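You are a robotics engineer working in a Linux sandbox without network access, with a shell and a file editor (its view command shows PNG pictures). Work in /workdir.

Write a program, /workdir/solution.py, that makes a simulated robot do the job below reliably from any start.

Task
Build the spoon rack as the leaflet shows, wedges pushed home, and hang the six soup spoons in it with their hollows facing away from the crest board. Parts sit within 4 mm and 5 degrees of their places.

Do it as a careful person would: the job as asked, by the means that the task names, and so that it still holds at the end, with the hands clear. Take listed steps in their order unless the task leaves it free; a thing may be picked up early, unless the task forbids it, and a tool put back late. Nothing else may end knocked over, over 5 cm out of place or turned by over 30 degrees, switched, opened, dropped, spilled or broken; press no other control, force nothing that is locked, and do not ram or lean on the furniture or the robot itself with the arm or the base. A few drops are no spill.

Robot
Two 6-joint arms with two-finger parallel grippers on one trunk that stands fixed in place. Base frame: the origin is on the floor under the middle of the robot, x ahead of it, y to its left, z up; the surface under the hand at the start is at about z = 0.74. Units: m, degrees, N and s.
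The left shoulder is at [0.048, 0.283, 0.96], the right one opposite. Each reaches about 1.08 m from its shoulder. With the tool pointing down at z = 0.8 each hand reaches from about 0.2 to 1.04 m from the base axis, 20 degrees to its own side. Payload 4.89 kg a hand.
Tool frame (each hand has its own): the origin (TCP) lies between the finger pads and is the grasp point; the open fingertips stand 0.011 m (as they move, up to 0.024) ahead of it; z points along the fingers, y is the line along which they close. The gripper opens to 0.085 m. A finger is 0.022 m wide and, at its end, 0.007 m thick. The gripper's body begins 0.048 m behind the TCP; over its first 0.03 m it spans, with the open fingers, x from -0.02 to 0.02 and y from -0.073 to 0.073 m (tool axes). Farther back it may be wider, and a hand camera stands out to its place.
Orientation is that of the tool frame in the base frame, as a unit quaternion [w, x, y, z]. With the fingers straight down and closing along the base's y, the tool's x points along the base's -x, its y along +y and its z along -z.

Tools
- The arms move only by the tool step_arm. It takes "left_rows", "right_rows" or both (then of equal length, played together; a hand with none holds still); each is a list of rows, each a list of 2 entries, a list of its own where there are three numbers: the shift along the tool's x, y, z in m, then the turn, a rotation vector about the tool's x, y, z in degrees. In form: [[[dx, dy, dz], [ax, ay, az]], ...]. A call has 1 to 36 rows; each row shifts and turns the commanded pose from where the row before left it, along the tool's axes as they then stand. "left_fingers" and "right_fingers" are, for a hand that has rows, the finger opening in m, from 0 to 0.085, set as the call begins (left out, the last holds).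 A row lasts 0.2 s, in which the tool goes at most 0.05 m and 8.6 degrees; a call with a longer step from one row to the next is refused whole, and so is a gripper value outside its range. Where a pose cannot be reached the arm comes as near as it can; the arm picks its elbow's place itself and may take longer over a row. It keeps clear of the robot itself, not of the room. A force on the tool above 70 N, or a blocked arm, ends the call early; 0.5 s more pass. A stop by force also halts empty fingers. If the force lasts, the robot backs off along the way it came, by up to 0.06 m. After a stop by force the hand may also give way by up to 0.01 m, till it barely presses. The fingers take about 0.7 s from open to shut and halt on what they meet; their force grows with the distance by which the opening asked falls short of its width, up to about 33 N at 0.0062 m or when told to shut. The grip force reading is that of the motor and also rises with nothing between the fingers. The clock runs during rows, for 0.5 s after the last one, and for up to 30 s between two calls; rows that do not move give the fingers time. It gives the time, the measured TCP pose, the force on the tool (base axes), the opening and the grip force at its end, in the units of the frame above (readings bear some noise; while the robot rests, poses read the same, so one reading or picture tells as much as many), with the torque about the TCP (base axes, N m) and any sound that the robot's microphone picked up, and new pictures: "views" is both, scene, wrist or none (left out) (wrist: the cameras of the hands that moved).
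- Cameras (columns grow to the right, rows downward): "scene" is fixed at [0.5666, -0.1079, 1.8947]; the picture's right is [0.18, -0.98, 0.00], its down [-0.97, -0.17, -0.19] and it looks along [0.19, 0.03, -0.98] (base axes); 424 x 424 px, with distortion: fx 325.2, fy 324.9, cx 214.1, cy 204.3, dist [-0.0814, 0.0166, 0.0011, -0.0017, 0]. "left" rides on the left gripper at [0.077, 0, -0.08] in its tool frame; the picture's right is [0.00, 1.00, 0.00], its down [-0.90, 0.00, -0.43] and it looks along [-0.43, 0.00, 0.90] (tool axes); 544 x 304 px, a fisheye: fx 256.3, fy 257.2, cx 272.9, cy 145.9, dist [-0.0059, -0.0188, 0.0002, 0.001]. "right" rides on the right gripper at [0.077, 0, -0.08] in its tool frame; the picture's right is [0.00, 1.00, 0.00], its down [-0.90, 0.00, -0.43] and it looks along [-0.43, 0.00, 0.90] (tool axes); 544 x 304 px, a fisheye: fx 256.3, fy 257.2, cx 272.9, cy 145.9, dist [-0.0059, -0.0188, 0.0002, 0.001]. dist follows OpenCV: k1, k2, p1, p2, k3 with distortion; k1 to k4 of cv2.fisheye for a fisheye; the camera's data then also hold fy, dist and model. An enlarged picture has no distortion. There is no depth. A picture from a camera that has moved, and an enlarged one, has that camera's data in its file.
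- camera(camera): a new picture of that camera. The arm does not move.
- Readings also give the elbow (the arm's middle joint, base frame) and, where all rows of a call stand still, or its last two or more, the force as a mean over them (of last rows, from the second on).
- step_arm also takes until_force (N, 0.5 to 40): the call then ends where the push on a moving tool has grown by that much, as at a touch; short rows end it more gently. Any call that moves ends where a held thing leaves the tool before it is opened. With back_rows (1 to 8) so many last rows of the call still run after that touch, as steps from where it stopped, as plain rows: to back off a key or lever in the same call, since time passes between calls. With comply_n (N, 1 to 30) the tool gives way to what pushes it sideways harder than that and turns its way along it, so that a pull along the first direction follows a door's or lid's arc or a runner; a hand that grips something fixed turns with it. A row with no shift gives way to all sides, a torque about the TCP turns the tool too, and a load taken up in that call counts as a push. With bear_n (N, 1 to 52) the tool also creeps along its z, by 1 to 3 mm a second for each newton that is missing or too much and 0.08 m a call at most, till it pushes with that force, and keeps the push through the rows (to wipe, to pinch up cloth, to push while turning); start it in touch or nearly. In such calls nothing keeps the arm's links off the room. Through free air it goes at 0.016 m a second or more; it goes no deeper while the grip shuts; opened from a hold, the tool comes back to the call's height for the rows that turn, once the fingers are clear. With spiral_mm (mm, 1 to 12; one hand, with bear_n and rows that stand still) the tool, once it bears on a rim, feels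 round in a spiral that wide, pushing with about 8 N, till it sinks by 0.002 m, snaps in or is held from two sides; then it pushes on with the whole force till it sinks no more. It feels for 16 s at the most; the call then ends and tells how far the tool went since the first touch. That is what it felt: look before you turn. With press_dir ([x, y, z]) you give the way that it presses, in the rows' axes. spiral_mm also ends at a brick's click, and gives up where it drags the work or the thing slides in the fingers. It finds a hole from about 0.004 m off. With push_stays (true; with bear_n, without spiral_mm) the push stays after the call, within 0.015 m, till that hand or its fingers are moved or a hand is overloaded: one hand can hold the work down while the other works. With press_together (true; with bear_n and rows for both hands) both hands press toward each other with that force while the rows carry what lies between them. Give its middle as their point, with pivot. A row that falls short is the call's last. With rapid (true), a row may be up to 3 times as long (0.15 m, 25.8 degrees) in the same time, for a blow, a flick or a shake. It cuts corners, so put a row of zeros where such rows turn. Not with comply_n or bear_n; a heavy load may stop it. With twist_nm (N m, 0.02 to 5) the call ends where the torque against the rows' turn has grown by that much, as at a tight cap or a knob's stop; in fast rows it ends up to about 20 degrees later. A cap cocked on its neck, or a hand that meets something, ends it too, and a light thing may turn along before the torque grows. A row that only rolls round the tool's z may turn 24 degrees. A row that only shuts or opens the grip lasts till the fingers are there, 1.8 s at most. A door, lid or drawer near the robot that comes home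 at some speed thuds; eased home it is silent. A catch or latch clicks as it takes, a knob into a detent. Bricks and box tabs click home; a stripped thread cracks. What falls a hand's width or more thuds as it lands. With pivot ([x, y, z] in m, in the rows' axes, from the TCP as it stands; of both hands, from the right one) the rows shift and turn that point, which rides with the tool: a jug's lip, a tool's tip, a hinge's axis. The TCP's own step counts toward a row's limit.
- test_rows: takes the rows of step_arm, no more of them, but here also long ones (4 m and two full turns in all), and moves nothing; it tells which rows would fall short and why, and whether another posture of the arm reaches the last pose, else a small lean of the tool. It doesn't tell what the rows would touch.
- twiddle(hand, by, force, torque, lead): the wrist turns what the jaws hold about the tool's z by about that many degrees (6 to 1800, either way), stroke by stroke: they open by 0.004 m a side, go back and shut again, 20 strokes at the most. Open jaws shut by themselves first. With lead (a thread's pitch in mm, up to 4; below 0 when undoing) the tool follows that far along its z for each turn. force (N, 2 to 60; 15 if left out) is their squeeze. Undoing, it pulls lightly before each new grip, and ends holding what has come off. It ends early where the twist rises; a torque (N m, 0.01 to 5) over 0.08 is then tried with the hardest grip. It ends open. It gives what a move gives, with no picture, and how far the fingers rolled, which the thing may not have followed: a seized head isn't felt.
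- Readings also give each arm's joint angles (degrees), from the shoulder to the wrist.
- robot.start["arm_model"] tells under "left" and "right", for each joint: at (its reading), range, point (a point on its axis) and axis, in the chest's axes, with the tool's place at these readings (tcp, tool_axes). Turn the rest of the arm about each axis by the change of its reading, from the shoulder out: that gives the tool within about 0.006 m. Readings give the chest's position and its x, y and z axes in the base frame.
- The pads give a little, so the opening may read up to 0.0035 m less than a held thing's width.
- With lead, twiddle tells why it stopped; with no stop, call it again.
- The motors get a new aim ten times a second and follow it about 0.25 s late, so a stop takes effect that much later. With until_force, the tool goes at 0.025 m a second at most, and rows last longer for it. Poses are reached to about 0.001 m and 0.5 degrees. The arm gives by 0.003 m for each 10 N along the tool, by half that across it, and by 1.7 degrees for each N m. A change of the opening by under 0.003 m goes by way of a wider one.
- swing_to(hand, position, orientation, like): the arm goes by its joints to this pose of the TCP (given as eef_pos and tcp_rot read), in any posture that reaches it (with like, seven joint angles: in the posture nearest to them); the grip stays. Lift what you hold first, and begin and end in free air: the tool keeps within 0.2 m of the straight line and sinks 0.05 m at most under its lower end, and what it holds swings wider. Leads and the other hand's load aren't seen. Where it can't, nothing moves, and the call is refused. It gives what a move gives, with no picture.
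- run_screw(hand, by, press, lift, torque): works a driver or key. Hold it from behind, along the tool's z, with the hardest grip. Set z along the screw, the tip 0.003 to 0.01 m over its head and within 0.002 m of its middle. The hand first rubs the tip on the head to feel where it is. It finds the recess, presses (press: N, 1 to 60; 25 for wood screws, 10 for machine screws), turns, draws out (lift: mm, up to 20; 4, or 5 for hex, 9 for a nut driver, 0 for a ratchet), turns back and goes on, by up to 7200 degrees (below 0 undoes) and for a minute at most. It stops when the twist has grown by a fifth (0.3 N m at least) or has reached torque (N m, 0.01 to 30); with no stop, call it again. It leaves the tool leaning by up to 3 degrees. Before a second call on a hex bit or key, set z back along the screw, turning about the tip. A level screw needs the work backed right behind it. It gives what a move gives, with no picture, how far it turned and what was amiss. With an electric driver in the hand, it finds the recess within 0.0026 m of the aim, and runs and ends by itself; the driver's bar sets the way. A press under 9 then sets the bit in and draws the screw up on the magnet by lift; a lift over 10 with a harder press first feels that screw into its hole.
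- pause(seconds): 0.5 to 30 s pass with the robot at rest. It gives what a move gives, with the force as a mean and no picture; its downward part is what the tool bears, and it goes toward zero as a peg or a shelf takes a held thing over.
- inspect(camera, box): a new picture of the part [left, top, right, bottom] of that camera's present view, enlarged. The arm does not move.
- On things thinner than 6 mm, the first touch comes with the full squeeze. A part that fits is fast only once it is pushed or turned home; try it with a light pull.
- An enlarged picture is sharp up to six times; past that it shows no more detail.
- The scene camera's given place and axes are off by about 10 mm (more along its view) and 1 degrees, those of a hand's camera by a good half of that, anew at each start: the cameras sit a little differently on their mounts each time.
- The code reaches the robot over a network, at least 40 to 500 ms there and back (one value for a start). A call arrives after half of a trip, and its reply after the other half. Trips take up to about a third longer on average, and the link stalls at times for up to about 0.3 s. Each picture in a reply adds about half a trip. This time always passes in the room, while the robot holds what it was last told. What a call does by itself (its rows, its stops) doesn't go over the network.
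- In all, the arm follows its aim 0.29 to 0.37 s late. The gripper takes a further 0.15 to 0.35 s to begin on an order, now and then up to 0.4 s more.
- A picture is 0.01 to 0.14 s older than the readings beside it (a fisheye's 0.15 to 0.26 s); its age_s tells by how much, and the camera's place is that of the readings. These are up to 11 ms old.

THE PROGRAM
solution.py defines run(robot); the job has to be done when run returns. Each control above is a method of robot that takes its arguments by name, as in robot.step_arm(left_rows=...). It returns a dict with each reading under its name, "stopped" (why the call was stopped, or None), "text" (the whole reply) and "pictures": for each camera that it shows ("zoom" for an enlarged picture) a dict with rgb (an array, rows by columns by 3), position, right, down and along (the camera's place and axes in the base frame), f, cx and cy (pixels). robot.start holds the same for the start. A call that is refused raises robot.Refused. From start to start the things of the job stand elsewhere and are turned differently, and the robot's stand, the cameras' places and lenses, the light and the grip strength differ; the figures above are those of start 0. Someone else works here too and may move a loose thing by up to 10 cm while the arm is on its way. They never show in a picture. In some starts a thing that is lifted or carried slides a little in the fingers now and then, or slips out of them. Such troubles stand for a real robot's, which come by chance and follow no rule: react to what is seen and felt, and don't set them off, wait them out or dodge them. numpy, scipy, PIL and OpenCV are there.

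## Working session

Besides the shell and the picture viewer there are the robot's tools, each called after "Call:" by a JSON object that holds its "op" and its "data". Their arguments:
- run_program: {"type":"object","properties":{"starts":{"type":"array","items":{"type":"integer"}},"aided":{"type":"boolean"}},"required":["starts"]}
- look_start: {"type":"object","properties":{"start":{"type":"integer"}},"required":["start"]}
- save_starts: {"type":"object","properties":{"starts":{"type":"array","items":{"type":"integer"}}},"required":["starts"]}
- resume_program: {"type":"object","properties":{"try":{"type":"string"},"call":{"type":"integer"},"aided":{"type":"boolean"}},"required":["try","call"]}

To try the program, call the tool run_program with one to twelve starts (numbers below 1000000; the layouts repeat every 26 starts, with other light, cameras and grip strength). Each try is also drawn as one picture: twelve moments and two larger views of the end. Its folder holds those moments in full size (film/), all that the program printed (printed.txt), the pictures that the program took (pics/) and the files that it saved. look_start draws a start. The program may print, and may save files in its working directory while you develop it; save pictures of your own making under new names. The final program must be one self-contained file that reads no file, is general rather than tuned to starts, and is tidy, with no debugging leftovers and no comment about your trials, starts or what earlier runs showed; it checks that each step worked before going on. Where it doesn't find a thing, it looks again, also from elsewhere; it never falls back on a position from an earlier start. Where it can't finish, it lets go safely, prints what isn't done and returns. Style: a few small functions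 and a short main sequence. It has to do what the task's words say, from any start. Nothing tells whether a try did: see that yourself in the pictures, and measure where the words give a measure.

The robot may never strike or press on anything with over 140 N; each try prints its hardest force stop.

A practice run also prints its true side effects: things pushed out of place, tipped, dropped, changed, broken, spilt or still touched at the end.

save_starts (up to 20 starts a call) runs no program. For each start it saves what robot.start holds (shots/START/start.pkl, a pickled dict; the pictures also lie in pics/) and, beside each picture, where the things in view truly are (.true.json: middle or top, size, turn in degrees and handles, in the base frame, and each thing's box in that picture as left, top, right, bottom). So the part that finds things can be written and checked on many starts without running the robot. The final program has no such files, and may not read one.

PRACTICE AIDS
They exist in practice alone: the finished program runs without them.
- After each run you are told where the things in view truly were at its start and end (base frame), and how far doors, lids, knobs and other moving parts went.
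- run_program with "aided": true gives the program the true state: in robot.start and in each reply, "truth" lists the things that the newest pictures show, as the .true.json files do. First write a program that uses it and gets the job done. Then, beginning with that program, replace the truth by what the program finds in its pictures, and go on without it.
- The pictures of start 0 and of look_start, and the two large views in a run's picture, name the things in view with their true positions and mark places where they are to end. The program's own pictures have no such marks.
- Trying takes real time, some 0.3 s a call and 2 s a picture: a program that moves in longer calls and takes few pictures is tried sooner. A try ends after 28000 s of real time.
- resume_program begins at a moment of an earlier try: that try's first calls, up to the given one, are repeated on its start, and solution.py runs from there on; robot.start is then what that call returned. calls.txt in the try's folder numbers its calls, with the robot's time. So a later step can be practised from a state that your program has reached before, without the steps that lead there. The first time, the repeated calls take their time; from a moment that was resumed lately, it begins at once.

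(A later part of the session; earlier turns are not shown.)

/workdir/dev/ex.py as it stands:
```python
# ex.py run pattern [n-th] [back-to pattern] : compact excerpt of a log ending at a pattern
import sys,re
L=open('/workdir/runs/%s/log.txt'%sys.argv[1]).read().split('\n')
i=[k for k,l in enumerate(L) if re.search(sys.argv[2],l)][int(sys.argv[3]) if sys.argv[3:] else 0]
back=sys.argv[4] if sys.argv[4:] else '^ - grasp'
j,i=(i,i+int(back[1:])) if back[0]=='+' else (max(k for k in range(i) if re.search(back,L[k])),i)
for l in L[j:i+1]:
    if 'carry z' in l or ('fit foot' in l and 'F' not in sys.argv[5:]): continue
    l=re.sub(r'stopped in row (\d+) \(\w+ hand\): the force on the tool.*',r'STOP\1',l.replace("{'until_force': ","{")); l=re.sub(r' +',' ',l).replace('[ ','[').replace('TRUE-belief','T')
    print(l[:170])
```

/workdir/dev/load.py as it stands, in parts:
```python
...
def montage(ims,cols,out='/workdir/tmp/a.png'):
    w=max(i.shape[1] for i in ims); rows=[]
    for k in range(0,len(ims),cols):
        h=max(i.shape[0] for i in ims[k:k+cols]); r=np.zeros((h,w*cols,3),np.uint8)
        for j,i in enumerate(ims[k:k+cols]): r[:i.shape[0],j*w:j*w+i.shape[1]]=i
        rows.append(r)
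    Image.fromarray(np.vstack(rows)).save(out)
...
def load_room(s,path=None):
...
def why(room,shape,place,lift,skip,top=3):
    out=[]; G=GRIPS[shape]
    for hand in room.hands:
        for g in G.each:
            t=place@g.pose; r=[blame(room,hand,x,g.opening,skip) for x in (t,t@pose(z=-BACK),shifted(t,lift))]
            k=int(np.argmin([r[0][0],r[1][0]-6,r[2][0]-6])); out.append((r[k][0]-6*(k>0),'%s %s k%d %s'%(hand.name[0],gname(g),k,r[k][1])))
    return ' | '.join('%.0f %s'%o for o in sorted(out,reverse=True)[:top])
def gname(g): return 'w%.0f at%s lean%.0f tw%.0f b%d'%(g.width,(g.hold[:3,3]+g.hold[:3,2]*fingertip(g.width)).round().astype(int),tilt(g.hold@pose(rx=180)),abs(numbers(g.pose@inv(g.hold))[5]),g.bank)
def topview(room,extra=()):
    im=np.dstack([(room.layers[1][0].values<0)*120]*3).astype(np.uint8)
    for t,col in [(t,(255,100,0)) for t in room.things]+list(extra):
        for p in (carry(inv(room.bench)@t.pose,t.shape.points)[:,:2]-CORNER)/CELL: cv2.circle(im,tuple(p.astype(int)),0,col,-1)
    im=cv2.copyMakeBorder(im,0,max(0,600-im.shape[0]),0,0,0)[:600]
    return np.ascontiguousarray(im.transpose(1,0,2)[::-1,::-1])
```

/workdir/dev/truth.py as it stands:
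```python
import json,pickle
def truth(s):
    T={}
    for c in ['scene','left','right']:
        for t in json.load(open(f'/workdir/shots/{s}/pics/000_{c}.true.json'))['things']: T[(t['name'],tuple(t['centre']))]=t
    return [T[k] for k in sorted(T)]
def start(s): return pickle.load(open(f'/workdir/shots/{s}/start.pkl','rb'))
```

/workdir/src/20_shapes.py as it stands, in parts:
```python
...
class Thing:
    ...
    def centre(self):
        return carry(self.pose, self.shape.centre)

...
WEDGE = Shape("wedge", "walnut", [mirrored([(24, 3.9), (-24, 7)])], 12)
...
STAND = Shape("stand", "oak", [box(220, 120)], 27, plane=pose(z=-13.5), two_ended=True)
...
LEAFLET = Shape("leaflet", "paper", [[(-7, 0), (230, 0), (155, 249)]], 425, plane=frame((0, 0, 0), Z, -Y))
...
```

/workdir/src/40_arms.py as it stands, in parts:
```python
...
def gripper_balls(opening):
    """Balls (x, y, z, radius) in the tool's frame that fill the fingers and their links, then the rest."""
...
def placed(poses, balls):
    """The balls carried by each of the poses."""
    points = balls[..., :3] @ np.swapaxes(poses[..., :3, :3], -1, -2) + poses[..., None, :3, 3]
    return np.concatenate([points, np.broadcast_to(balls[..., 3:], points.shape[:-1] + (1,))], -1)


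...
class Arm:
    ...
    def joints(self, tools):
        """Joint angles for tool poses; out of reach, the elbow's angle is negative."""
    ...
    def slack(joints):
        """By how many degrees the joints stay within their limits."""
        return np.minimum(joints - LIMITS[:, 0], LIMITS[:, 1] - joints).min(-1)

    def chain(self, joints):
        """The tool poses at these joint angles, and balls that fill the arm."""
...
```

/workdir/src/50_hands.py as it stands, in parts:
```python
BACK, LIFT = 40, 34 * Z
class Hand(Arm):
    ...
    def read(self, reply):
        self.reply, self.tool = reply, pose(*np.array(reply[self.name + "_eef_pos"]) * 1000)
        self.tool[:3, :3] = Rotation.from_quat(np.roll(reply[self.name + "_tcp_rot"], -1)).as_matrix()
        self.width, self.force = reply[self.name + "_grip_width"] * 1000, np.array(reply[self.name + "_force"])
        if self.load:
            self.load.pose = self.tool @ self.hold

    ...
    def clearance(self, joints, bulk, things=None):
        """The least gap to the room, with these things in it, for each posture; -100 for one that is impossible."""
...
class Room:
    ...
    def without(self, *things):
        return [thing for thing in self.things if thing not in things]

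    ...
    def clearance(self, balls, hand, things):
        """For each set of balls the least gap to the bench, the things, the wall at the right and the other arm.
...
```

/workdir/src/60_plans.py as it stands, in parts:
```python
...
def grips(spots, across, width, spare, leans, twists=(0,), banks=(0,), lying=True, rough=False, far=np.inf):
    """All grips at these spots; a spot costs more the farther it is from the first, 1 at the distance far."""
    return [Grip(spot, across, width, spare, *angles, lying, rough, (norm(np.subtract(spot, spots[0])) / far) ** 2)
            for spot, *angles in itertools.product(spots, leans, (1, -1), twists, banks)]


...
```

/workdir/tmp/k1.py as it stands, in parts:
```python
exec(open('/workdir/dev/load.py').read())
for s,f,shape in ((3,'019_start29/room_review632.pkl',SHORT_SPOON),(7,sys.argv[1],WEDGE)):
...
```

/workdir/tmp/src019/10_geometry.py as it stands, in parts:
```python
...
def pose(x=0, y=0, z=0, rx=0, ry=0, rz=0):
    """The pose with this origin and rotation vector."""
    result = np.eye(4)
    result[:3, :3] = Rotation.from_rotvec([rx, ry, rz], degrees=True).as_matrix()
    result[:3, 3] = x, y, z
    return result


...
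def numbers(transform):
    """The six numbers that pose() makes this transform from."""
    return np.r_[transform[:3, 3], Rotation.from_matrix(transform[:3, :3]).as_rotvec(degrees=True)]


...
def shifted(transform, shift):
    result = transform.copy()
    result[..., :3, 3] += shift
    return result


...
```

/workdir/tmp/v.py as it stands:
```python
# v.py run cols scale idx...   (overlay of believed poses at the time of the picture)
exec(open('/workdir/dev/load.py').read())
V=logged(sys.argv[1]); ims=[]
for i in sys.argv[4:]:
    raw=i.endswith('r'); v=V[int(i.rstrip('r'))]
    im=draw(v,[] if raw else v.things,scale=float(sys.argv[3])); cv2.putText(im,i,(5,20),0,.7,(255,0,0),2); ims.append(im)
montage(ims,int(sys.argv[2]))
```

```bash
cd /workdir; sed -n 520,540p runs/020_start55/log.txt | cut -c1-200; sed -n 625,643p runs/020_start55/log.txt | cut -c1-200; ls runs/020_start55/ runs/020_start55/film | head -50
```

```text
     r #331 t994 n4   at [ 852.5 -223.6  980.7] err [-0.2  0.5 -1.1] 0.3 F [-1.   1.2  1.2] w0.0   
 - verify wedge #332 cpu332
     r #333 t997 n6   at [ 827.  -147.4 1039.7] err [ 0.7  1.  -0.9] 0.2 F [1.  0.4 0. ] w0.0   
   fit foot+ [91, 92] sup 0.70 seen 958 [-2.4 -0.5 -0.   0.  -0.  -0.1] TRUE-belief [ 0.5 -0.8  0. ] yaw 0.6 tilt 0/0 
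   fit wedge [91, 92] sup 0.58 seen 47 [ 0.7  0.3 -0.1 -0.2  0.   0.2] TRUE-belief [-0.4 -0.1  0.1] yaw 0.4 tilt 0/0 
   fit wedge [91, 92] sup 0.40 seen 64 [-4.3  0.1 -0.2  0.1  0.   2.1] TRUE-belief [-0.6 10.9  0.2] yaw -1.5 tilt 0/0 
   fit wedge [91, 92] sup 0.37 seen 48 [ 1.4 -0.2 -0.5  0.1 -0.1  1. ] TRUE-belief [-1.  11.2  0.5] yaw -0.3 tilt 0/0 
   fit wedge [91, 92] sup 0.38 seen 60 [ 7.2 -0.3 -0.5  0.3 -0.1  1.2] TRUE-belief [-1.  11.4  0.5] yaw -0.6 tilt 0/0 
  TRUE rack: we[ 97.2  12.3 156. ] y0 t0 we[-98.7 -39.3 106. ] y-180 t1 we[ 98.3 -41.7 106. ] y-1 t0
== fill 7 a wedge #334 cpu333
 - locate wedge [1065.4   81.6  746.1] #334 cpu335
     r #335 t1005 n10   at [ 470.9 -285.7 1117.6] err [-0.6  0.3  0.8] 0.2 F [-0.7  1.   0.1] w0.0   
     l #336 t1010 n22   at [1029.5  102.2  791. ] err [-1.7  0.1 -1.7] 0.2 F [-0.5  0.3 -0.3] w35.4   
     l #338 t1015 n14   at [1043.1  108.   793.6] err [ 1.6 -0.4 -2.3] 0.4 F [ 0.1 -0.1  0.1] w35.4   
   fit wedge [93, 94] sup 0.89 seen 130 [ 0.7 -0.  -0.1  0.7  0.  -0.5] TRUE-belief [-0.2  0.  -0. ] yaw -0.2 tilt 0/1 
   fit wedge [93, 94] sup 0.62 seen 133 [ 0.4  0.3 -0.4 -0.1  2.1  2.5] TRUE-belief [-0.7 -0.1  0.2] yaw -2.7 tilt 0/90 
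   fit wedge [93, 94] sup 0.70 seen 128 [-0.6  0.1  0.  -0.7 -0.   7.1] TRUE-belief [-0.2 -0.1 -0.1] yaw -7.7 tilt 0/1 
   fit wedge [93, 94] sup 0.55 seen 127 [ 0.1  0.3  1.1 -0.5  0.5  5.1] TRUE-belief [-1.5 -0.4  0.1] yaw -1.2 tilt 0/90 
   fit wedge [93, 94] sup 0.84 seen 130 [-0. -0. -0. -0. -0.  0.] TRUE-belief [-0.1  0.   0. ] yaw -0.2 tilt 0/0 
 - rake  #339 cpu338
     l #340 t1022 n1 open 0.0  at [1042.9  107.8  794.1] err [ 0.6 -0.4 -0.7] 0.4 F [ 0.  -0.5 -0.2] w0.2   
   fit wedge [108, 109] sup 0.46 seen 33 [ 7.6  0.2 -0.  -0.   0.  -1.9] TRUE-belief [-0.9 11.5  0. ] yaw 2.4 tilt 0/0 
     r #379 t1140 n15   at [ 793.5 -249.9 1009.6] err [-0.1 -0.6 -0.3] 0.1 F [-0.3  0.3  0. ] w0.0   
   fit foot+ [109, 110] sup 0.73 seen 1870 [-0.4 -0.1 -0.   0.  -0.  -0. ] TRUE-belief [ 0.4 -0.7  0. ] yaw 0.6 tilt 0/0 
   fit wedge [109, 110] sup 0.79 seen 89 [ 0.9  0.5 -0.1 -0.5  0.2 -0.7] TRUE-belief [-0.3 -0.1  0.1] yaw 1.3 tilt 0/1 
   fit wedge [109, 110] sup 0.81 seen 89 [ 6.8  0.5  0.  -0.5  0.2 -0.6] TRUE-belief [-0.3 -0.1 -0. ] yaw 1.1 tilt 0/1 
   fit wedge [109, 110] sup 0.45 seen 71 [ 1.2 -0.1 -0.6 -0.1 -0.  -1.8] TRUE-belief [-1.  11.5  0.6] yaw 2.3 tilt 0/0 
   fit wedge [109, 110] sup 0.44 seen 74 [ 1.9 -0.3 -0.7 -0.  -0.2 -1.2] TRUE-belief [-1.3 16.8  0.7] yaw 1.7 tilt 0/0 
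  TRUE rack: we[ 97.2  12.3 156. ] y0 t0 we[-98.7 -39.3 106. ] y-180 t1 we[ 98.3 -41.7 106. ] y-1 t0
== fill 7 a wedge #380 cpu380
 - locate wedge [1066.9   81.2  746.1] #380 cpu382
     r #381 t1147 n9   at [ 471.1 -285.1 1117.4] err [-0.4  0.9  0.6] 0.4 F [ 0.6  0.3 -1. ] w0.0   
     l #382 t1152 n21   at [1030.4  112.   787.6] err [-1.5  2.3 -0.1] 0.2 F [-0.9 -0.3  0.8] w0.2   
     l #384 t1160 n33   at [1035.8  111.5  789.4] err [ 0.5  1.6 -0.8] 0.1 F [-0.3 -0.2  0.4] w0.2   
   fit wedge [111, 112] sup 0.81 seen 134 [-0.1 -0.4 -0.3  0.5  0.4  0.6] TRUE-belief [-0.5 -0.4  0.1] yaw 0.2 tilt 0/1 
   fit wedge [111, 112] sup 0.60 seen 133 [-0.3 -0.8 -0.3  0.1  2.1  3.3] TRUE-belief [-1.3 -0.4  1.2] yaw -1.3 tilt 0/90 
   fit wedge [111, 112] sup 0.62 seen 129 [ 0.4  0.4 -0.2 -0.3 -0.4  7.9] TRUE-belief [-0.7 -0.7  0.1] yaw -7.1 tilt 0/0 
   fit wedge [111, 112] sup 0.55 seen 132 [ 0.5  2.  -0.4  0.3  1.1 -4.5] TRUE-belief [-0.7 -0.9 -1.5] yaw -0.3 tilt 0/90 
   fit wedge [111, 112] sup 0.78 seen 133 [-0.1 -0.1 -0.   0.  -0.  -0. ] TRUE-belief [-0.4 -0.3  0. ] yaw 0.2 tilt 0/0 
 - rake  #385 cpu385
runs/020_start55/:
calls.txt
film
film.png
log.pkl
log.txt
pics
printed.txt
room.pkl
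room_review206.pkl
room_review368.pkl
room_review409.pkl
room_review447.pkl
room_review491.pkl
room_review697.pkl
solution.py

runs/020_start55/film:
00_0s.png
01_67s.png
02_120s.png
03_219s.png
04_354s.png
05_506s.png
06_797s.png
07_1108s.png
08_1395s.png
09_1632s.png
10_2014s.png
11_2318s.png
```

```bash
cd /workdir; export OMP_NUM_THREADS=1 OPENBLAS_NUM_THREADS=1; python3 tmp/v.py 020_start55 2 1.3 93 94 111 112
```

```text
(no output)
```

View /workdir/tmp/a.png

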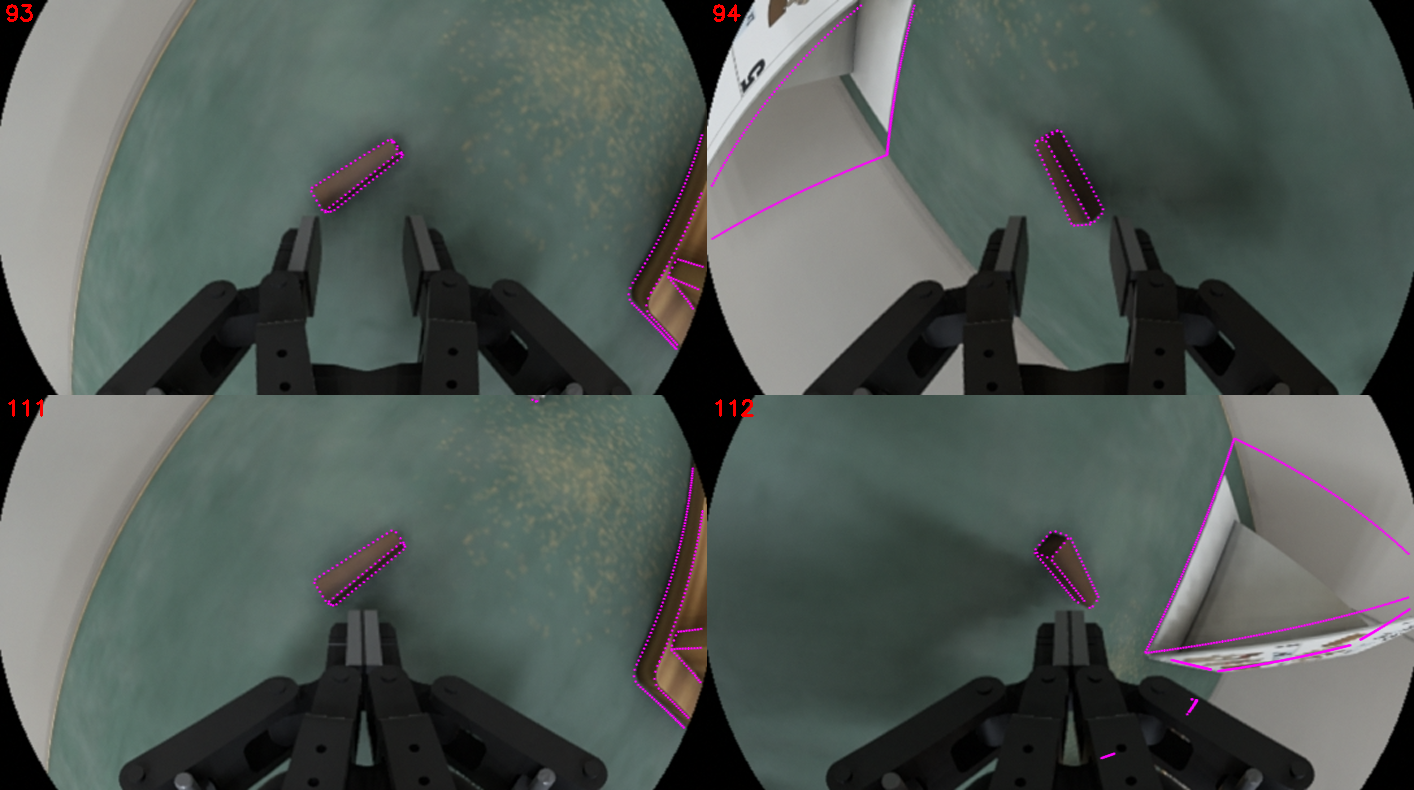

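```bash
cd /workdir; export OMP_NUM_THREADS=1 OPENBLAS_NUM_THREADS=1; cat tmp/k1.py; cat > tmp/k8.py <<'E'
exec(open('/workdir/dev/load.py').read())
ims=[]
for f in ('room.pkl','room_review206.pkl'):
    room=load_room(3,'/workdir/runs/020_start55/'+f)
    w=max((t for t in room.things if t.shape is WEDGE),key=lambda t:t.centre[0])
    print(f,numbers(w.pose),'foot',numbers(room.rack[0].pose), 'bench',numbers(room.bench))
    print(why(room,WEDGE,w.pose,LIFT,[w],8).replace('|','\n'))
    things=room.things; room.things=[t for t in things if t.shape in (LEAFLET,STAND,WEDGE)]
    print('bare:',why(room,WEDGE,w.pose,LIFT,[w],6).replace('|','\n')); room.things=things
    ims.append(topview(room))
montage(ims,1)
E
python3 tmp/k8.py
```

```text
exec(open('/workdir/dev/load.py').read())
for s,f,shape in ((3,'019_start29/room_review632.pkl',SHORT_SPOON),(7,sys.argv[1],WEDGE)):
    room=load_room(s,'/workdir/runs/'+f)
    t=max([t for t in room.things if t.shape is shape and not t.seat],key=lambda t:t.centre[0])
    t.pose=flat(t.pose,6)
    for d in ((0,0,0),(-1,0,0),(1,0,0)):
        u=Thing(shape,shifted(t.pose,np.array(d))); c=taking(room,room.without(t),u)
        print(s,u.centre,[(round(c.ravel()[i],1),gname(GRIPS[shape].each[i%c.shape[1]])) for i in np.argsort(c.ravel())[:3]])
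    t0=time.time(); o=sorted(rakes(room,t),key=lambda o:o[0])
    print(len(o),'%.0fs'%(time.time()-t0),[(round(c,1),h.name,round(tilt(T@pose(rx=180))),s.round(),T[:3,2].round(1)) for c,h,T,s in o[:2]])
room.pkl [1065.44   81.64  746.08   -0.16   -0.09 -110.32] foot [844.   -25.92 762.     0.     0.    91.06] bench [ 590. -570.  740.    0.    0.    0.]
-44 l w48 at[ 0 10  5] lean60 tw8 b0 k2 crest board4 ball11(r46) sl3 
 -44 l w48 at[ 0 10  5] lean60 tw8 b0 k2 crest board4 ball11(r46) sl19 
 -45 l w48 at[0 8 4] lean52 tw8 b0 k2 side2 ball13(r46) sl5 
 -45 l w48 at[0 8 4] lean52 tw8 b0 k2 side2 ball13(r46) sl18 
 -47 l w48 at[0 6 3] lean45 tw16 b0 k1 side2 ball11(r46) sl25 
 -49 l w48 at[0 8 4] lean52 tw16 b0 k1 side2 ball11(r46) sl27 
 -50 l w48 at[0 6 3] lean45 tw8 b0 k2 side2 ball13(r46) sl7 
 -50 l w48 at[0 6 3] lean45 tw8 b0 k2 side2 ball13(r46) sl13
bare: 6 l w48 at[0 8 4] lean52 tw24 b0 k0 bench ball43(r0) sl3 
 5 l w48 at[0 6 3] lean45 tw16 b0 k0 bench ball24(r0) sl4 
 5 l w48 at[0 6 3] lean45 tw16 b0 k0 bench ball43(r0) sl6 
 5 l w48 at[0 6 3] lean45 tw16 b0 k0 bench ball24(r0) sl6 
 4 l w48 at[0 8 4] lean52 tw16 b0 k0 bench ball43(r0) sl11 
 4 l w48 at[0 6 3] lean45 tw8 b0 k0 bench ball24(r0) sl9
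room_review206.pkl [1065.44   81.64  746.08   -0.16   -0.09 -110.32] foot [836.91 -81.89 762.     0.01  -0.01 -89.46] bench [ 590. -570.  740.    0.    0.    0.]
3 l w48 at[0 5 2] lean40 tw0 b0 k0 bench ball24(r0) sl2 
 2 l w48 at[0 6 3] lean45 tw8 b0 k0 crest board4 ball11(r46) sl9 
 -5 l w48 at[0 6 3] lean45 tw16 b0 k1 shelf7 ball66(r50) sl25 
 -7 l w48 at[0 8 4] lean52 tw8 b0 k0 crest board4 ball11(r46) sl14 
 -11 l w48 at[0 6 3] lean45 tw16 b0 k0 crest board4 ball12(r46) sl6 
 -11 l w48 at[0 6 3] lean45 tw16 b0 k0 crest board4 ball12(r46) sl6 
 -12 l w48 at[0 6 3] lean45 tw0 b0 k0 crest board4 ball11(r46) sl11 
 -13 l w48 at[0 8 4] lean52 tw16 b0 k1 shelf7 ball66(r50) sl27
bare: 6 l w48 at[0 8 4] lean52 tw24 b0 k0 bench ball43(r0) sl3 
 5 l w48 at[0 6 3] lean45 tw16 b0 k0 bench ball24(r0) sl4 
 5 l w48 at[0 6 3] lean45 tw16 b0 k0 bench ball43(r0) sl6 
 5 l w48 at[0 6 3] lean45 tw16 b0 k0 bench ball24(r0) sl6 
 4 l w48 at[0 8 4] lean52 tw16 b0 k0 bench ball43(r0) sl11 
 4 l w48 at[0 6 3] lean45 tw8 b0 k0 bench ball24(r0) sl9
```

View /workdir/tmp/a.png

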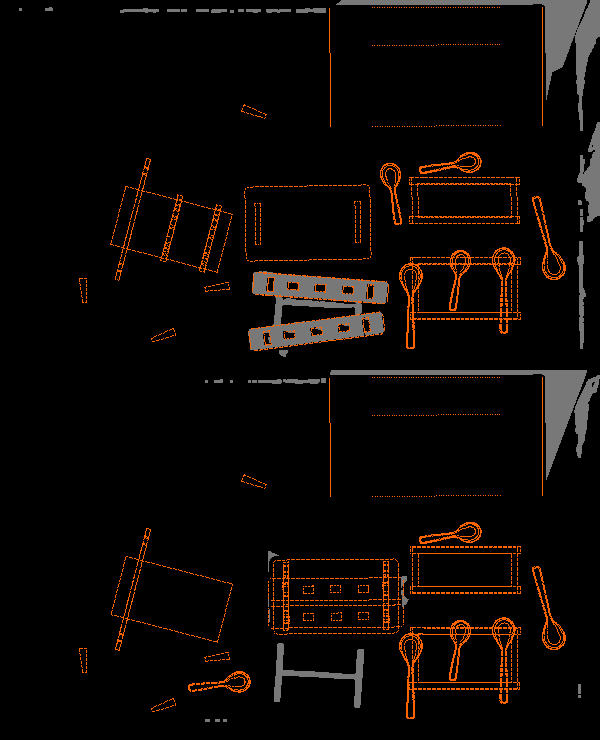

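```bash
cd /workdir; export OMP_NUM_THREADS=1 OPENBLAS_NUM_THREADS=1; python3 dev/sum.py 019 29 33 41; python3 dev/ex.py 019_start33 "grasp wedge left w48" 0 +22; python3 dev/ex.py 019_start29 "grasp wedge left w48" 0 +14;  python3 dev/ex.py 020_start59 "grasp wedge left w48" 0 +14
```

```text
29 t=2700 R10>R16> 0:R30 1:L10g++ 2:R0 3:R10(rev) 4:R30 5:L50 6:L10>R10++++[a wedge did not go in](rev) 6:L12>[fingers did not get hold of wedge](rev) 6:L45t>R10 7:[a wedge was not found](rev) 7:[a wedge was not found](rev) 7:L78>L10+ 8:L50 9:R0 10:[a long was not found](rev) 10:R24>L0 11:R40t>L0 12:R10 13:L10 14:R12t>[fingers did not get hold of short ](rev) 14:R12t>[fingers did not get hold of short ](rev) 14:R12t>[fingers did not get hold of short ](rev) 14:R12t>[fingers did not get hold of short ][SKIPPED a short ](rev) end cpu780
    we [(99.4, 0), (98.6, 0), (100.1, 1), (98.0, 180)] sp [(144, -1), (144, -2), (144, 0), (144, 2), (98, -8), (98, -7)]
33 t=2060 L0>R16>R16> 0:L40 1:L10 2:L10 3:L40(rev) 4:R50 5:L0>L50 6:L0>R40 7:[no grip brings wedge nearer to its pla](rev) 7:[no grip brings wedge nearer to its pla](rev) 7:[no grip brings wedge nearer to its pla](rev) 7:[no grip brings wedge nearer to its pla][SKIPPED a wedge](rev) 8:L60 9:R0 10:R0 11:R0 12:R0>L10++ 13:R0>L10 14:R40t>L10 end cpu599
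    we [(100.5, 0), (98.1, 0), (100.2, 0)] sp [(144, 2), (144, -1), (144, 0), (98, -6), (98, -9), (99, -10)]
41 t=1440 [short is not where it was](rev)R10>L16> 0:L20 1:L0 2:L0 3:R20+(rev) 4:R50 5:L50 6:L0>R10 7:L12>L10 8:L50[crest board slipped out of left hand](rev) 8:[crest board is not where it was](rev) 8:[crest board is not where it was](rev) 8:[crest board is not where it was] end cpu454
    we [(99.2, 1), (98.1, 1), (99.4, 1), (96.9, 0)] sp []
 - grasp wedge left w48 at[0 0 -5] lean0 tw0 bank0 cam[0. 1.] cost 5.6 to [700.1 163.2 108.4] #60 cpu109
 l #61 t201 n18 open 62.0 at [820.5 49.4 800.8] err [0. -0.2 -0.9] 0.2 F [-0.1 0.1 -0.3] w62.5 
 fit wedge [28] sup 0.86 seen 66 [-0.6 0.1 -0.2 -0.3 0.2 0.1] T [-0.3 0.1 0.2] yaw -0.4 tilt 0/0 
 fit wedge [26, 27, 28] sup 0.78 seen 198 [-0.5 0. -0.2 -0.3 0.1 0. ] T [-0.4 -0. 0.2] yaw -0.4 tilt 0/0 
 fit wedge [26, 27, 28] sup 0.81 seen 198 [-0. 0.1 -0. 0. -0. -0.1] T [-0.4 -0.2 0. ] yaw -0.3 tilt 0/0 
 l #63 t205 n7 {5} at [820.8 49.3 776.2] err [0.6 0.1 0.2] 0.3 F [0. -0.1 0. ] w62.5 
 l #64 t206 n5 {5} at [819.8 48.8 762.2] err [-0.4 -0.4 0.2] 0.3 F [-0.5 0.3 -0.4] w62.5 
 l #65 t208 n1 open 0.0 at [820.1 48.7 762.4] err [-0.1 -0.5 0.4] 0.2 F [-0.4 0.4 -0.5] w47.8 
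 l #66 t210 n6 at [819.8 48.6 796.2] err [-0.4 -0.6 0.2] 0.2 F [0.5 0.1 0.5] w47.8 
 - put_down #66 cpu110
 l #67 t214 n12 at [699.6 163.4 796.3] err [-0.2 0.3 -0.1] 0.1 F [0.3 -0.3 0.5] w47.8 
 l #68 t217 n12 {3} at [700. 162.6 762.1] err [0.3 -0.7 0.2] 0.1 F [0.5 -0.8 -0.1] w47.8 STOP12
 l #69 t218 n1 open 70.0 at [700. 162.6 762.1] err [0.3 -0.7 0.2] 0.1 F [0.4 0.5 -0.9] w70.2 
 l #70 t220 n4 at [700.5 163.1 802.1] err [0.7 -0.2 0.2] 0.1 F [-0.8 -0.7 0.4] w70.2 
 - drag #70 cpu110
 - locate foot [945.4 -23.4 751. ] #70 cpu110
 l #71 t223 n13 at [483.5 509.3 1117.8] err [0.1 -0.4 1. ] 0.5 F [1.1 -0.1 -0.2] w70.2 
 r #72 t227 n13 at [893.8 -58.6 914.5] err [-2.8 -0.3 0.2] 0.4 F [0.4 0.2 -0.2] w85.2 
 r #74 t231 n10 at [965.2 -126.1 890.5] err [1. -0.2 0.3] 0.3 F [-0.5 0.7 0. ] w85.2 
 - grasp foot right w20 at[115 1 -3] lean16 tw0 bank0 cam[0. -1.] cost 0.1 to [889.4 -3.4 -86.5] #75 cpu111
 - grasp wedge left w48 at[0 6 3] lean45 tw8 bank0 cam[0. -1.] cost 5.7 to [729. 96.6 -46.3] #410 cpu315
 l #411 t1106 n19 open 65.8 at [1029.3 88.9 792.1] err [-0.2 -0.3 0.4] 0.3 F [0.4 0.7 0.2] w65.5 
 fit wedge [112] sup 0.89 seen 64 [0.1 0.6 -0.2 0.1 0. -0.1] T [-0.6 0. 0.2] yaw -0.4 tilt 0/0 
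 fit wedge [110, 111, 112] sup 0.90 seen 201 [0.1 0. -0. 0.5 -0. -0.1] T [-0.1 -0.2 0. ] yaw -0.4 tilt 0/0 
 fit wedge [110, 111, 112] sup 0.91 seen 201 [-0. -0. -0. -0. -0. 0.] T [-0.1 -0.2 0. ] yaw -0.4 tilt 0/0 
 l #413 t1109 n7 {5} at [1047.3 84.7 772.7] err [-0.2 -0.5 -0.5] 0.1 F [-0.8 0.6 0.3] w65.5 
 l #414 t1111 n5 {5} at [1055.8 83. 762.6] err [-1.4 -0.1 -0.7] 0.1 F [0.1 -0.8 0. ] w65.5 
 l #415 t1112 n1 {5} at [1058.3 81.9 763. ] err [-0.2 -1.1 -1.1] 0.5 F [0.1 -0.2 0. ] w65.5 
 l #416 t1113 n1 {5} at [1058. 82.9 763.5] err [0.4 -0.9 -0.9] 0.3 F [1. -0.6 -0.3] w65.5 
 l #417 t1115 n1 open 0.0 at [1057.9 82.8 763.7] err [0.3 -1. -0.7] 0.3 F [0.5 -0.8 -0.3] w48.6 
 l #418 t1118 n6 at [1057.7 84.2 797.8] err [0.1 0.4 -0.6] 0.3 F [-0.6 0.1 0. ] w48.6 
 - put_down #418 cpu316
 l #419 t1123 n20 at [723.9 92. 798.1] err [0.2 0.4 0.4] 0.2 F [-0.1 -0.3 0.4] w48.6 
 - grasp wedge left w48 at[0 0 -5] lean0 tw0 bank0 cam[0. 1.] cost 4.4 to [697.5 343.4 90.7] #59 cpu141
 l #60 t225 n18 open 62.0 at [820.3 49.3 801.6] err [-0.4 -0. -0.1] 0.3 F [-0.1 0.8 -0.3] w62.3 
 fit wedge [24] sup 0.87 seen 66 [-0.8 0.5 -0.6 -0.2 0.1 0.1] T [-0.2 0.4 0.6] yaw -0.2 tilt 0/0 
 fit wedge [22, 23, 24] sup 0.83 seen 198 [-0.6 0.1 -1. -0.1 -0.3 0.3] T [-0.6 0.3 1. ] yaw -0.4 tilt 0/0 
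 fit wedge [22, 23, 24] sup 0.64 seen 198 [-0.2 0.1 -0. -0. 0. -0.3] T [-0.4 0.2 0. ] yaw -0.1 tilt 0/0 
 l #62 t229 n7 {5} at [821.1 49.5 775. ] err [0.5 1. 0.2] 0.4 F [-0.3 0. 0.6] w62.3 
 l #63 t230 n1 {5} at [820.3 48. 775.2] err [0.1 0.1 0.6] 0.3 F [1. -0.7 -0.9] w62.3 
 l #64 t232 n5 {5} at [819.6 48.6 761.9] err [-0.6 0.6 1.3] 0.3 F [0.8 0.5 0.4] w62.3 
 l #65 t233 n1 {5} at [820.1 48.3 760.1] err [-1.1 0.3 0.7] 0.1 F [0.4 0.2 -0.2] w62.3 
 l #66 t235 n1 open 0.0 at [820.1 48.2 761.5] err [-1.1 0.2 2.1] 0.3 F [0.1 -1.1 2.8] w48.0 
 l #67 t238 n6 at [819.5 47.3 794.3] err [-1.7 -0.7 0.9] 0.3 F [0.3 0.1 0.4] w48.0 
 - put_down #67 cpu142
 l #68 t243 n19 at [695.2 343. 796.1] err [-1.9 -0.4 -0.4] 0.4 F [-0.4 0.2 0.8] w48.0 
```

```bash
cd /workdir; export OMP_NUM_THREADS=1 OPENBLAS_NUM_THREADS=1; cat > tmp/k9.py <<'E'
exec(open('/workdir/dev/load.py').read())
for s,f in ((3,'020_start55/room_review206.pkl'),(7,sorted(glob.glob('/workdir/runs/020_start59/room_review*'))[0][14:])):
    room=load_room(s,'/workdir/runs/'+f)
    w=max((t for t in room.things if t.shape is WEDGE),key=lambda t:t.centre[0]); hand=room.hands[0]
    print(f,numbers(w.pose),numbers(room.rack[0].pose))
    out=[]
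    for g in grips([(0,0,-6),(0,0,-3)],X,48,14,np.r_[-56:-35:2,36:57:2],range(-32,33,4),rough=True)+grips([(-12,0,-6),(12,0,-6)],Y,13,12,np.r_[-56:-35:2,36:57:2],range(-60,61,10),rough=True):
        t=w.pose@g.pose; T=np.array([t,t@pose(z=-BACK),shifted(t,LIFT)]); j=hand.joints(T); sl=hand.slack(j)
        if sl.min()<0: continue
        links=hand.chain(j)[1]; b=np.concatenate([links,placed(T,gripper_balls(g.opening))],1); big=b[0,:,3]>45
        gl=room.clearance(b[:,big],hand,room.without(w))+15; gg=room.clearance(b[:,~big],hand,room.without(w))
        out.append((gl.min(),gname(g),sl.round(),gl.round(),gg.round(),j[0].round()))
    for o in sorted(out,key=lambda o:-o[0])[:8]: print('  ',*o[1:])
E
python3 tmp/k9.py
```

```text
020_start55/room_review206.pkl [1065.44   81.64  746.08   -0.16   -0.09 -110.32] [836.91 -81.89 762.     0.01  -0.01 -89.46]
   w48 at[0 5 5] lean40 tw8 b0 [ 0. 23.  4.] [20. 37. 33.] [ 7. 38. 41.] [ 11.  91.   8. 139.  89.  -1.]
   w48 at[0 5 5] lean40 tw4 b0 [ 2. 24.  5.] [15. 42. 43.] [ 7. 37. 41.] [ 10.  90.  10. 140.  86.  -4.]
   w48 at[0 6 6] lean44 tw12 b0 [ 6. 26.  9.] [14. 16. 21.] [ 7. 31. 41.] [ 12.  89.  14. 148.  92.   3.]
   w48 at[0 6 3] lean44 tw12 b0 [ 6. 26.  9.] [14. 15. 20.] [ 4. 31. 38.] [ 12.  90.  14. 148.  92.   3.]
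   w48 at[0 6 5] lean42 tw12 b0 [ 3. 24.  6.] [14. 21. 22.] [ 7. 35. 41.] [ 12.  91.  11. 143.  92.   3.]
   w48 at[0 6 2] lean42 tw12 b0 [ 2. 24.  6.] [14. 19. 21.] [ 4. 34. 38.] [ 12.  91.  10. 143.  92.   3.]
   w48 at[0 6 5] lean42 tw8 b0 [ 5. 25.  8.] [13. 32. 32.] [ 7. 37. 41.] [ 11.  89.  13. 144.  89.  -1.]
   w48 at[0 5 2] lean40 tw4 b0 [ 2. 24.  5.] [12. 40. 42.] [ 4. 34. 38.] [ 10.  91.  10. 140.  86.  -4.]
020_start59/room_review241.pkl [1065.85   82.27  745.9     0.01   -0.19 -125.87] [886.07 -75.32 762.     0.01   0.   -87.31]
   w48 at[0 5 5] lean40 tw16 b0 [ 3. 24.  6.] [19. 33. 34.] [ 7. 11. 24.] [ 10.  90.  11. 140.  83.  -8.]
   w48 at[0 5 2] lean40 tw16 b0 [ 2. 24.  6.] [17. 32. 33.] [ 5. 11. 24.] [ 10.  90.  10. 140.  83.  -8.]
   w48 at[0 5 5] lean40 tw20 b0 [ 2. 24.  5.] [15. 24. 25.] [ 9.  6. 25.] [ 10.  90.  10. 140.  86.  -4.]
   w48 at[0 5 2] lean40 tw20 b0 [ 2. 24.  5.] [15. 22. 24.] [ 6.  6. 25.] [ 10.  91.  10. 140.  86.  -4.]
   w48 at[0 5 5] lean40 tw12 b0 [3. 4. 3.] [15. 43. 44.] [ 7. 17. 25.] [  9.  90.  11. 140.  80. 169.]
   w48 at[0 5 5] lean40 tw12 b0 [ 3. 24.  6.] [15. 43. 44.] [ 2. 17. 25.] [  9.  90.  11. 140.  80. -11.]
   w48 at[0 6 5] lean42 tw20 b0 [ 7. 26.  9.] [14. 23. 22.] [ 9.  5. 23.] [ 10.  89.  15. 145.  86.  -4.]
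   w48 at[0 6 2] lean42 tw20 b0 [ 6. 26.  9.] [14. 22. 21.] [ 6.  5. 23.] [ 10.  89.  14. 145.  86.  -4.]
```

```bash
cd /workdir; ls -lt tmp/*.py | head -30; python3 dev/ex.py 019_start29 "grasp wedge left w48" 0 +40 | tail -26; grep -n "fit crest\|fit stand" runs/019_start29/log.txt | cut -c1-170
```

```text
-rw-r--r-- 1 agent agent  1084 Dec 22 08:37 tmp/k9.py
-rw-r--r-- 1 agent agent   610 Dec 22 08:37 tmp/k8.py
-rw-r--r-- 1 agent agent   956 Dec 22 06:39 tmp/k7.py
-rw-r--r-- 1 agent agent   283 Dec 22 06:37 tmp/k6.py
-rw-r--r-- 1 agent agent   622 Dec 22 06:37 tmp/k5.py
-rw-r--r-- 1 agent agent   958 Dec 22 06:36 tmp/k4.py
-rw-r--r-- 1 agent agent  1157 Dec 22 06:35 tmp/k3.py
-rw-r--r-- 1 agent agent  1445 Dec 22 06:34 tmp/k2.py
-rw-r--r-- 1 agent agent   751 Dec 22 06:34 tmp/k1.py
-rw-r--r-- 1 agent agent  2624 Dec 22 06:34 tmp/d1.py
-rw-r--r-- 1 agent agent  1196 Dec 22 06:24 tmp/r3.py
-rw-r--r-- 1 agent agent   376 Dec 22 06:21 tmp/ed3.py
-rw-r--r-- 1 agent agent  2499 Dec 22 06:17 tmp/ed2.py
-rw-r--r-- 1 agent agent 11224 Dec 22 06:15 tmp/ed1.py
-rw-r--r-- 1 agent agent  1155 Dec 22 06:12 tmp/r2.py
-rw-r--r-- 1 agent agent   682 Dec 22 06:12 tmp/r1.py
-rw-r--r-- 1 agent agent   796 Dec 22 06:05 tmp/g4.py
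-rw-r--r-- 1 agent agent   575 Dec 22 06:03 tmp/g3.py
-rw-r--r-- 1 agent agent  1007 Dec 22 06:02 tmp/g2.py
-rw-r--r-- 1 agent agent   503 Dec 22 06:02 tmp/g1.py
-rw-r--r-- 1 agent agent  1881 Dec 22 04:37 tmp/e.py
-rw-r--r-- 1 agent agent  1118 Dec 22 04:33 tmp/f1.py
-rw-r--r-- 1 agent agent   329 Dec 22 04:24 tmp/e7.py
-rw-r--r-- 1 agent agent  2415 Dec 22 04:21 tmp/e6.py
-rw-r--r-- 1 agent agent   619 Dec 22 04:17 tmp/d4.py
-rw-r--r-- 1 agent agent  2648 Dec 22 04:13 tmp/e5.py
-rw-r--r-- 1 agent agent 11410 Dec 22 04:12 tmp/e4.py
-rw-r--r-- 1 agent agent 14214 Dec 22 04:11 tmp/e3.py
-rw-r--r-- 1 agent agent  7421 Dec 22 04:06 tmp/e2.py
-rw-r--r-- 1 agent agent   448 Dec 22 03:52 tmp/j5.py
 l #419 t1123 n20 at [723.9 92. 798.1] err [0.2 0.4 0.4] 0.2 F [-0.1 -0.3 0.4] w48.6 
 l #420 t1126 n13 {3} at [723.5 92.3 763.9] err [-0.3 0.5 0.1] 0.3 F [0.6 0.7 -0.1] w48.6 STOP13
 l #421 t1128 n1 open 70.0 at [723.5 92.3 763.9] err [-0.3 0.5 0.1] 0.1 F [0.4 -0.4 -0.2] w70.2 
 l #422 t1130 n4 at [703.2 72.6 791.5] err [-0.2 0.4 -0.6] 0.1 F [0.9 0.2 0.2] w70.2 
 - locate wedge [729. 96.6 746. ] #422 cpu317
 l #423 t1135 n17 at [486. 509.3 1120.5] err [2.6 -0.4 3.7] 0.2 F [0.9 0.2 0. ] w70.2 
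 r #424 t1140 n19 at [731.5 113.3 805.3] err [-2.4 -0.8 0.6] 0.2 F [-0.5 -0.2 0.7] w34.7 
 r #426 t1145 n16 at [724.1 110. 807. ] err [1.2 -1.6 1.8] 0.3 F [-0.1 -0.8 -0.3] w34.7 
 fit wedge [113, 114] sup 0.77 seen 129 [-0.6 0.6 0.9 -0.4 0.2 -7.6] T [-0. -0.5 -0.9] yaw -0.1 tilt 0/0 
 fit wedge [113, 114] sup 0.51 seen 128 [-0.6 1.2 -0.1 2.8 -8.8 4.6] T [0.3 -0.1 -0.7] yaw 1.1 tilt 0/93 
 fit wedge [113, 114] sup 0.53 seen 129 [1.3 -0.8 0.7 0.1 0.2 -0.1] T [0.4 -1.1 -0.7] yaw -7.6 tilt 0/0 
 fit wedge [113, 114] sup 0.51 seen 129 [0.8 3.1 1. 0.5 -5.6 -1. ] T [0. -1.1 -2.5] yaw -2.2 tilt 0/90 
 fit wedge [113, 114] sup 0.61 seen 128 [-0.3 -0.1 0. -0. -0. 0. ] T [0.2 -0.4 -0. ] yaw -0.1 tilt 0/0 
 - grasp wedge right w13 at[-20 0 -2] lean10 tw0 bank0 cam[1. -0.] cost 0.0 to seat #427 cpu320
 r #428 t1152 n9 open 29.0 at [707.8 122.9 805.5] err [-2.9 0.7 -1.4] 0.3 F [0.1 -0.2 -0.3] w28.8 
 fit wedge [115] sup 0.81 seen 43 [-0.3 -0.2 -0.2 0. -0. 0.4] T [0.6 -0.5 0.2] yaw -0.5 tilt 0/0 
 fit wedge [113, 114, 115] sup 0.72 seen 172 [0.1 0.2 0.9 -0.2 0.1 -0. ] T [-0. -0.4 -0.9] yaw -0.1 tilt 0/0 
 fit wedge [113, 114, 115] sup 0.58 seen 171 [-0.4 0.1 0. -0. -0. 0.2] T [0.4 -0.6 -0. ] yaw -0.3 tilt 0/0 
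 r #430 t1155 n7 {5} at [715.7 118.6 783.4] err [1.2 0.3 1.5] 0.3 F [-0.2 0.4 0.2] w28.8 
 r #431 t1156 n1 {5} at [714.3 118.2 782. ] err [1.6 -0.2 1.5] 0.2 F [0.5 -0.5 0.2] w28.8 
 r #432 t1157 n1 {5} at [713.4 117.8 781.2] err [1.4 -0.9 1.1] 0.4 F [-0.3 0.3 0. ] w28.8 
 r #433 t1159 n5 {5} at [713.9 117.1 767. ] err [0.5 0.4 0.7] 0.4 F [0.3 -0.1 -0.9] w28.8 
 r #434 t1161 n1 open 0.0 at [714. 117.1 767. ] err [0.6 0.4 0.7] 0.3 F [-0.5 -0.1 -0.8] w14.3 
 r #435 t1163 n6 at [715.2 116.8 801.7] err [1.8 0.1 1.4] 0.3 F [-0.4 0.5 0.2] w14.3 
 - insert #435 cpu321
 r #437 t1174 n44 at [872.3 -255.5 951. ] err [1. 0.2 -0. ] 0.2 F [1. -0.5 -0.3] w14.3 
81:   fit stand+ [27, 28] sup 0.73 seen 1393 [ 0.7  0.3 -0.  -0.   0.   0. ]  
119:   fit stand+ [33, 34] sup 0.78 seen 1208 [-0.  -0.3  0.  -0.   0.  -0. ]  
1085:   fit stand+ [158, 159] sup 0.82 seen 652 [-0.3  0.8 -0.   0.  -0.  -0.1]  
1086:   fit crest board [158, 159] sup 0.86 seen 372 [-0.2 -0.  -0.4 -0.   0.   0. ] TRUE-belief [-0.2  0.1  0.4] yaw -0.4 tilt 0/0 
1089:   fit crest board [160] sup 0.94 seen 69 [ 0.9 -0.2 -0.3  0.2  0.5  0. ] TRUE-belief [-1.1  0.5  0.7] yaw -0.4 tilt 0/1 
1112:   fit crest board [162, 163] sup 0.85 seen 216 [ 0.5  0.2 -0.3  0.3 -0.6  0. ] TRUE-belief [-0.3 -0.6  0.3] yaw 0.5 tilt 0/1 
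1113:   fit crest board [162, 163] sup 0.80 seen 216 [ 0.5  0.2 -5.6  0.4 -0.5  0. ] TRUE-belief [-0.3 -0.5 -0.4] yaw 0.5 tilt 0/1 
1114:   fit crest board [162, 163] sup 0.73 seen 209 [ 1.7  0.7 -4.7  1.1 -0.2  0.3] TRUE-belief [-0.9  0.6 -7.3] yaw 0.2 tilt 0/1 
1115:   fit crest board [162, 163] sup 0.68 seen 198 [ 0.6  0.7 -2.3  0.5  0.8  0.3] TRUE-belief [ -0.8  -0.5 -15.7] yaw 0.2 tilt 0/1 
1245:   fit crest board [179, 180] sup 0.86 seen 397 [ 0.9  0.1 -0.3  0.1  0.1  0. ] TRUE-belief [ 0.3 -0.   0.2] yaw 0.4 tilt 0/0 
1246:   fit crest board [179, 180] sup 0.84 seen 397 [ 0.8  0.1 -6.2  0.1  0.1  0. ] TRUE-belief [ 0.3 -0.1  0.2] yaw 0.4 tilt 0/0 
1247:   fit crest board [179, 180] sup 0.53 seen 375 [-0.6  1.4 -4.3 -0.7 -2.6  0.5] TRUE-belief [-0.9 -1.6 -7.8] yaw -0.1 tilt 0/3 
1248:   fit crest board [179, 180] sup 0.54 seen 371 [-1.6  2.2 -5.7 -0.8 -0.1  0. ] TRUE-belief [ -1.6  -2.6 -12.4] yaw 0.4 tilt 0/1 
1611:   fit crest board [224, 225] sup 0.80 seen 256 [ 1.   1.1 -1.2  0.8  0.  -0. ] TRUE-belief [-0.6  0.6  1.1] yaw 0.6 tilt 0/1 
1612:   fit crest board [224, 225] sup 0.81 seen 256 [ 1.   1.  -7.   0.8  0.   0. ] TRUE-belief [-0.5  0.5  1. ] yaw 0.6 tilt 0/1 
1613:   fit crest board [224, 225] sup 0.53 seen 240 [ 0.9 -0.6 -4.4 -3.   0.6  0.9] TRUE-belief [ 1.1  0.6 -7.7] yaw -0.3 tilt 0/3 
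1614:   fit crest board [224, 225] sup 0.47 seen 229 [ 1.2 -4.6 -3.3 -1.3 -0.   0.2] TRUE-belief [  5.1   1.2 -14.7] yaw 0.4 tilt 0/1 
1749:   fit crest board [238, 239] sup 0.69 seen 196 [ 1.  -0.   0.7  0.5 -0.4 -0.1] TRUE-belief [ 0.1  0.3 -0.8] yaw 0.1 tilt 0/1 
1750:   fit crest board [238, 239] sup 0.71 seen 195 [ 1.  -0.2 -4.9  0.5 -0.3  0. ] TRUE-belief [ 0.2  0.3 -1.1] yaw -0.0 tilt 0/1 
1751:   fit crest board [238, 239] sup 0.60 seen 197 [ 0.2 -1.7 -6.6 -0.2  0.2  0.9] TRUE-belief [ 1.8 -0.3 -5.5] yaw -0.9 tilt 0/0 
1752:   fit crest board [238, 239] sup 0.54 seen 176 [ 1.9  1.3  3.6  0.1  0.8 -0.8] TRUE-belief [ -1.3   1.1 -21.7] yaw 0.8 tilt 0/1 
1879:   fit crest board [251, 252] sup 0.82 seen 232 [ 0.8  1.2 -0.3  1.5  0.   0.8] TRUE-belief [-1.6  0.6  0.3] yaw -0.6 tilt 0/2 
1880:   fit crest board [251, 252] sup 0.81 seen 232 [ 0.8  1.1 -6.3  1.6  0.1  0.9] TRUE-belief [-1.5  0.6  0.2] yaw -0.6 tilt 0/2 
1881:   fit crest board [251, 252] sup 0.19 seen 223 [ 0.5  1.4 -0.4  0.1 -0.4  0.9] TRUE-belief [ -1.7   0.3 -11.6] yaw -0.6 tilt 0/0 
1882:   fit crest board [251, 252] sup 0.23 seen 179 [ 0.9  1.9  3.5  0.4  0.8 -0.8] TRUE-belief [ -2.3   0.7 -21.6] yaw 1.1 tilt 0/1 
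2016:   fit crest board [265, 266] sup 0.70 seen 329 [ 0.8  0.6 -0.8  0.3 -0.3  0. ] TRUE-belief [-0.2  0.5  0.7] yaw 0.0 tilt 0/0 
2017:   fit crest board [265, 266] sup 0.72 seen 330 [ 0.8  0.6 -6.7  0.3 -0.3  0. ] TRUE-belief [-0.2  0.5  0.6] yaw 0.0 tilt 0/0 
2018:   fit crest board [265, 266] sup 0.57 seen 328 [ 0.9 -1.4 -9.7 -0.9 -0.3 -0.3] TRUE-belief [ 1.8  0.8 -2.3] yaw 0.4 tilt 0/1 
2019:   fit crest board [265, 266] sup 0.46 seen 271 [ 0.6 -1.8 -0.9 -1.4  0.   1.1] TRUE-belief [  2.3   0.5 -17.2] yaw -1.0 tilt 0/1 
```

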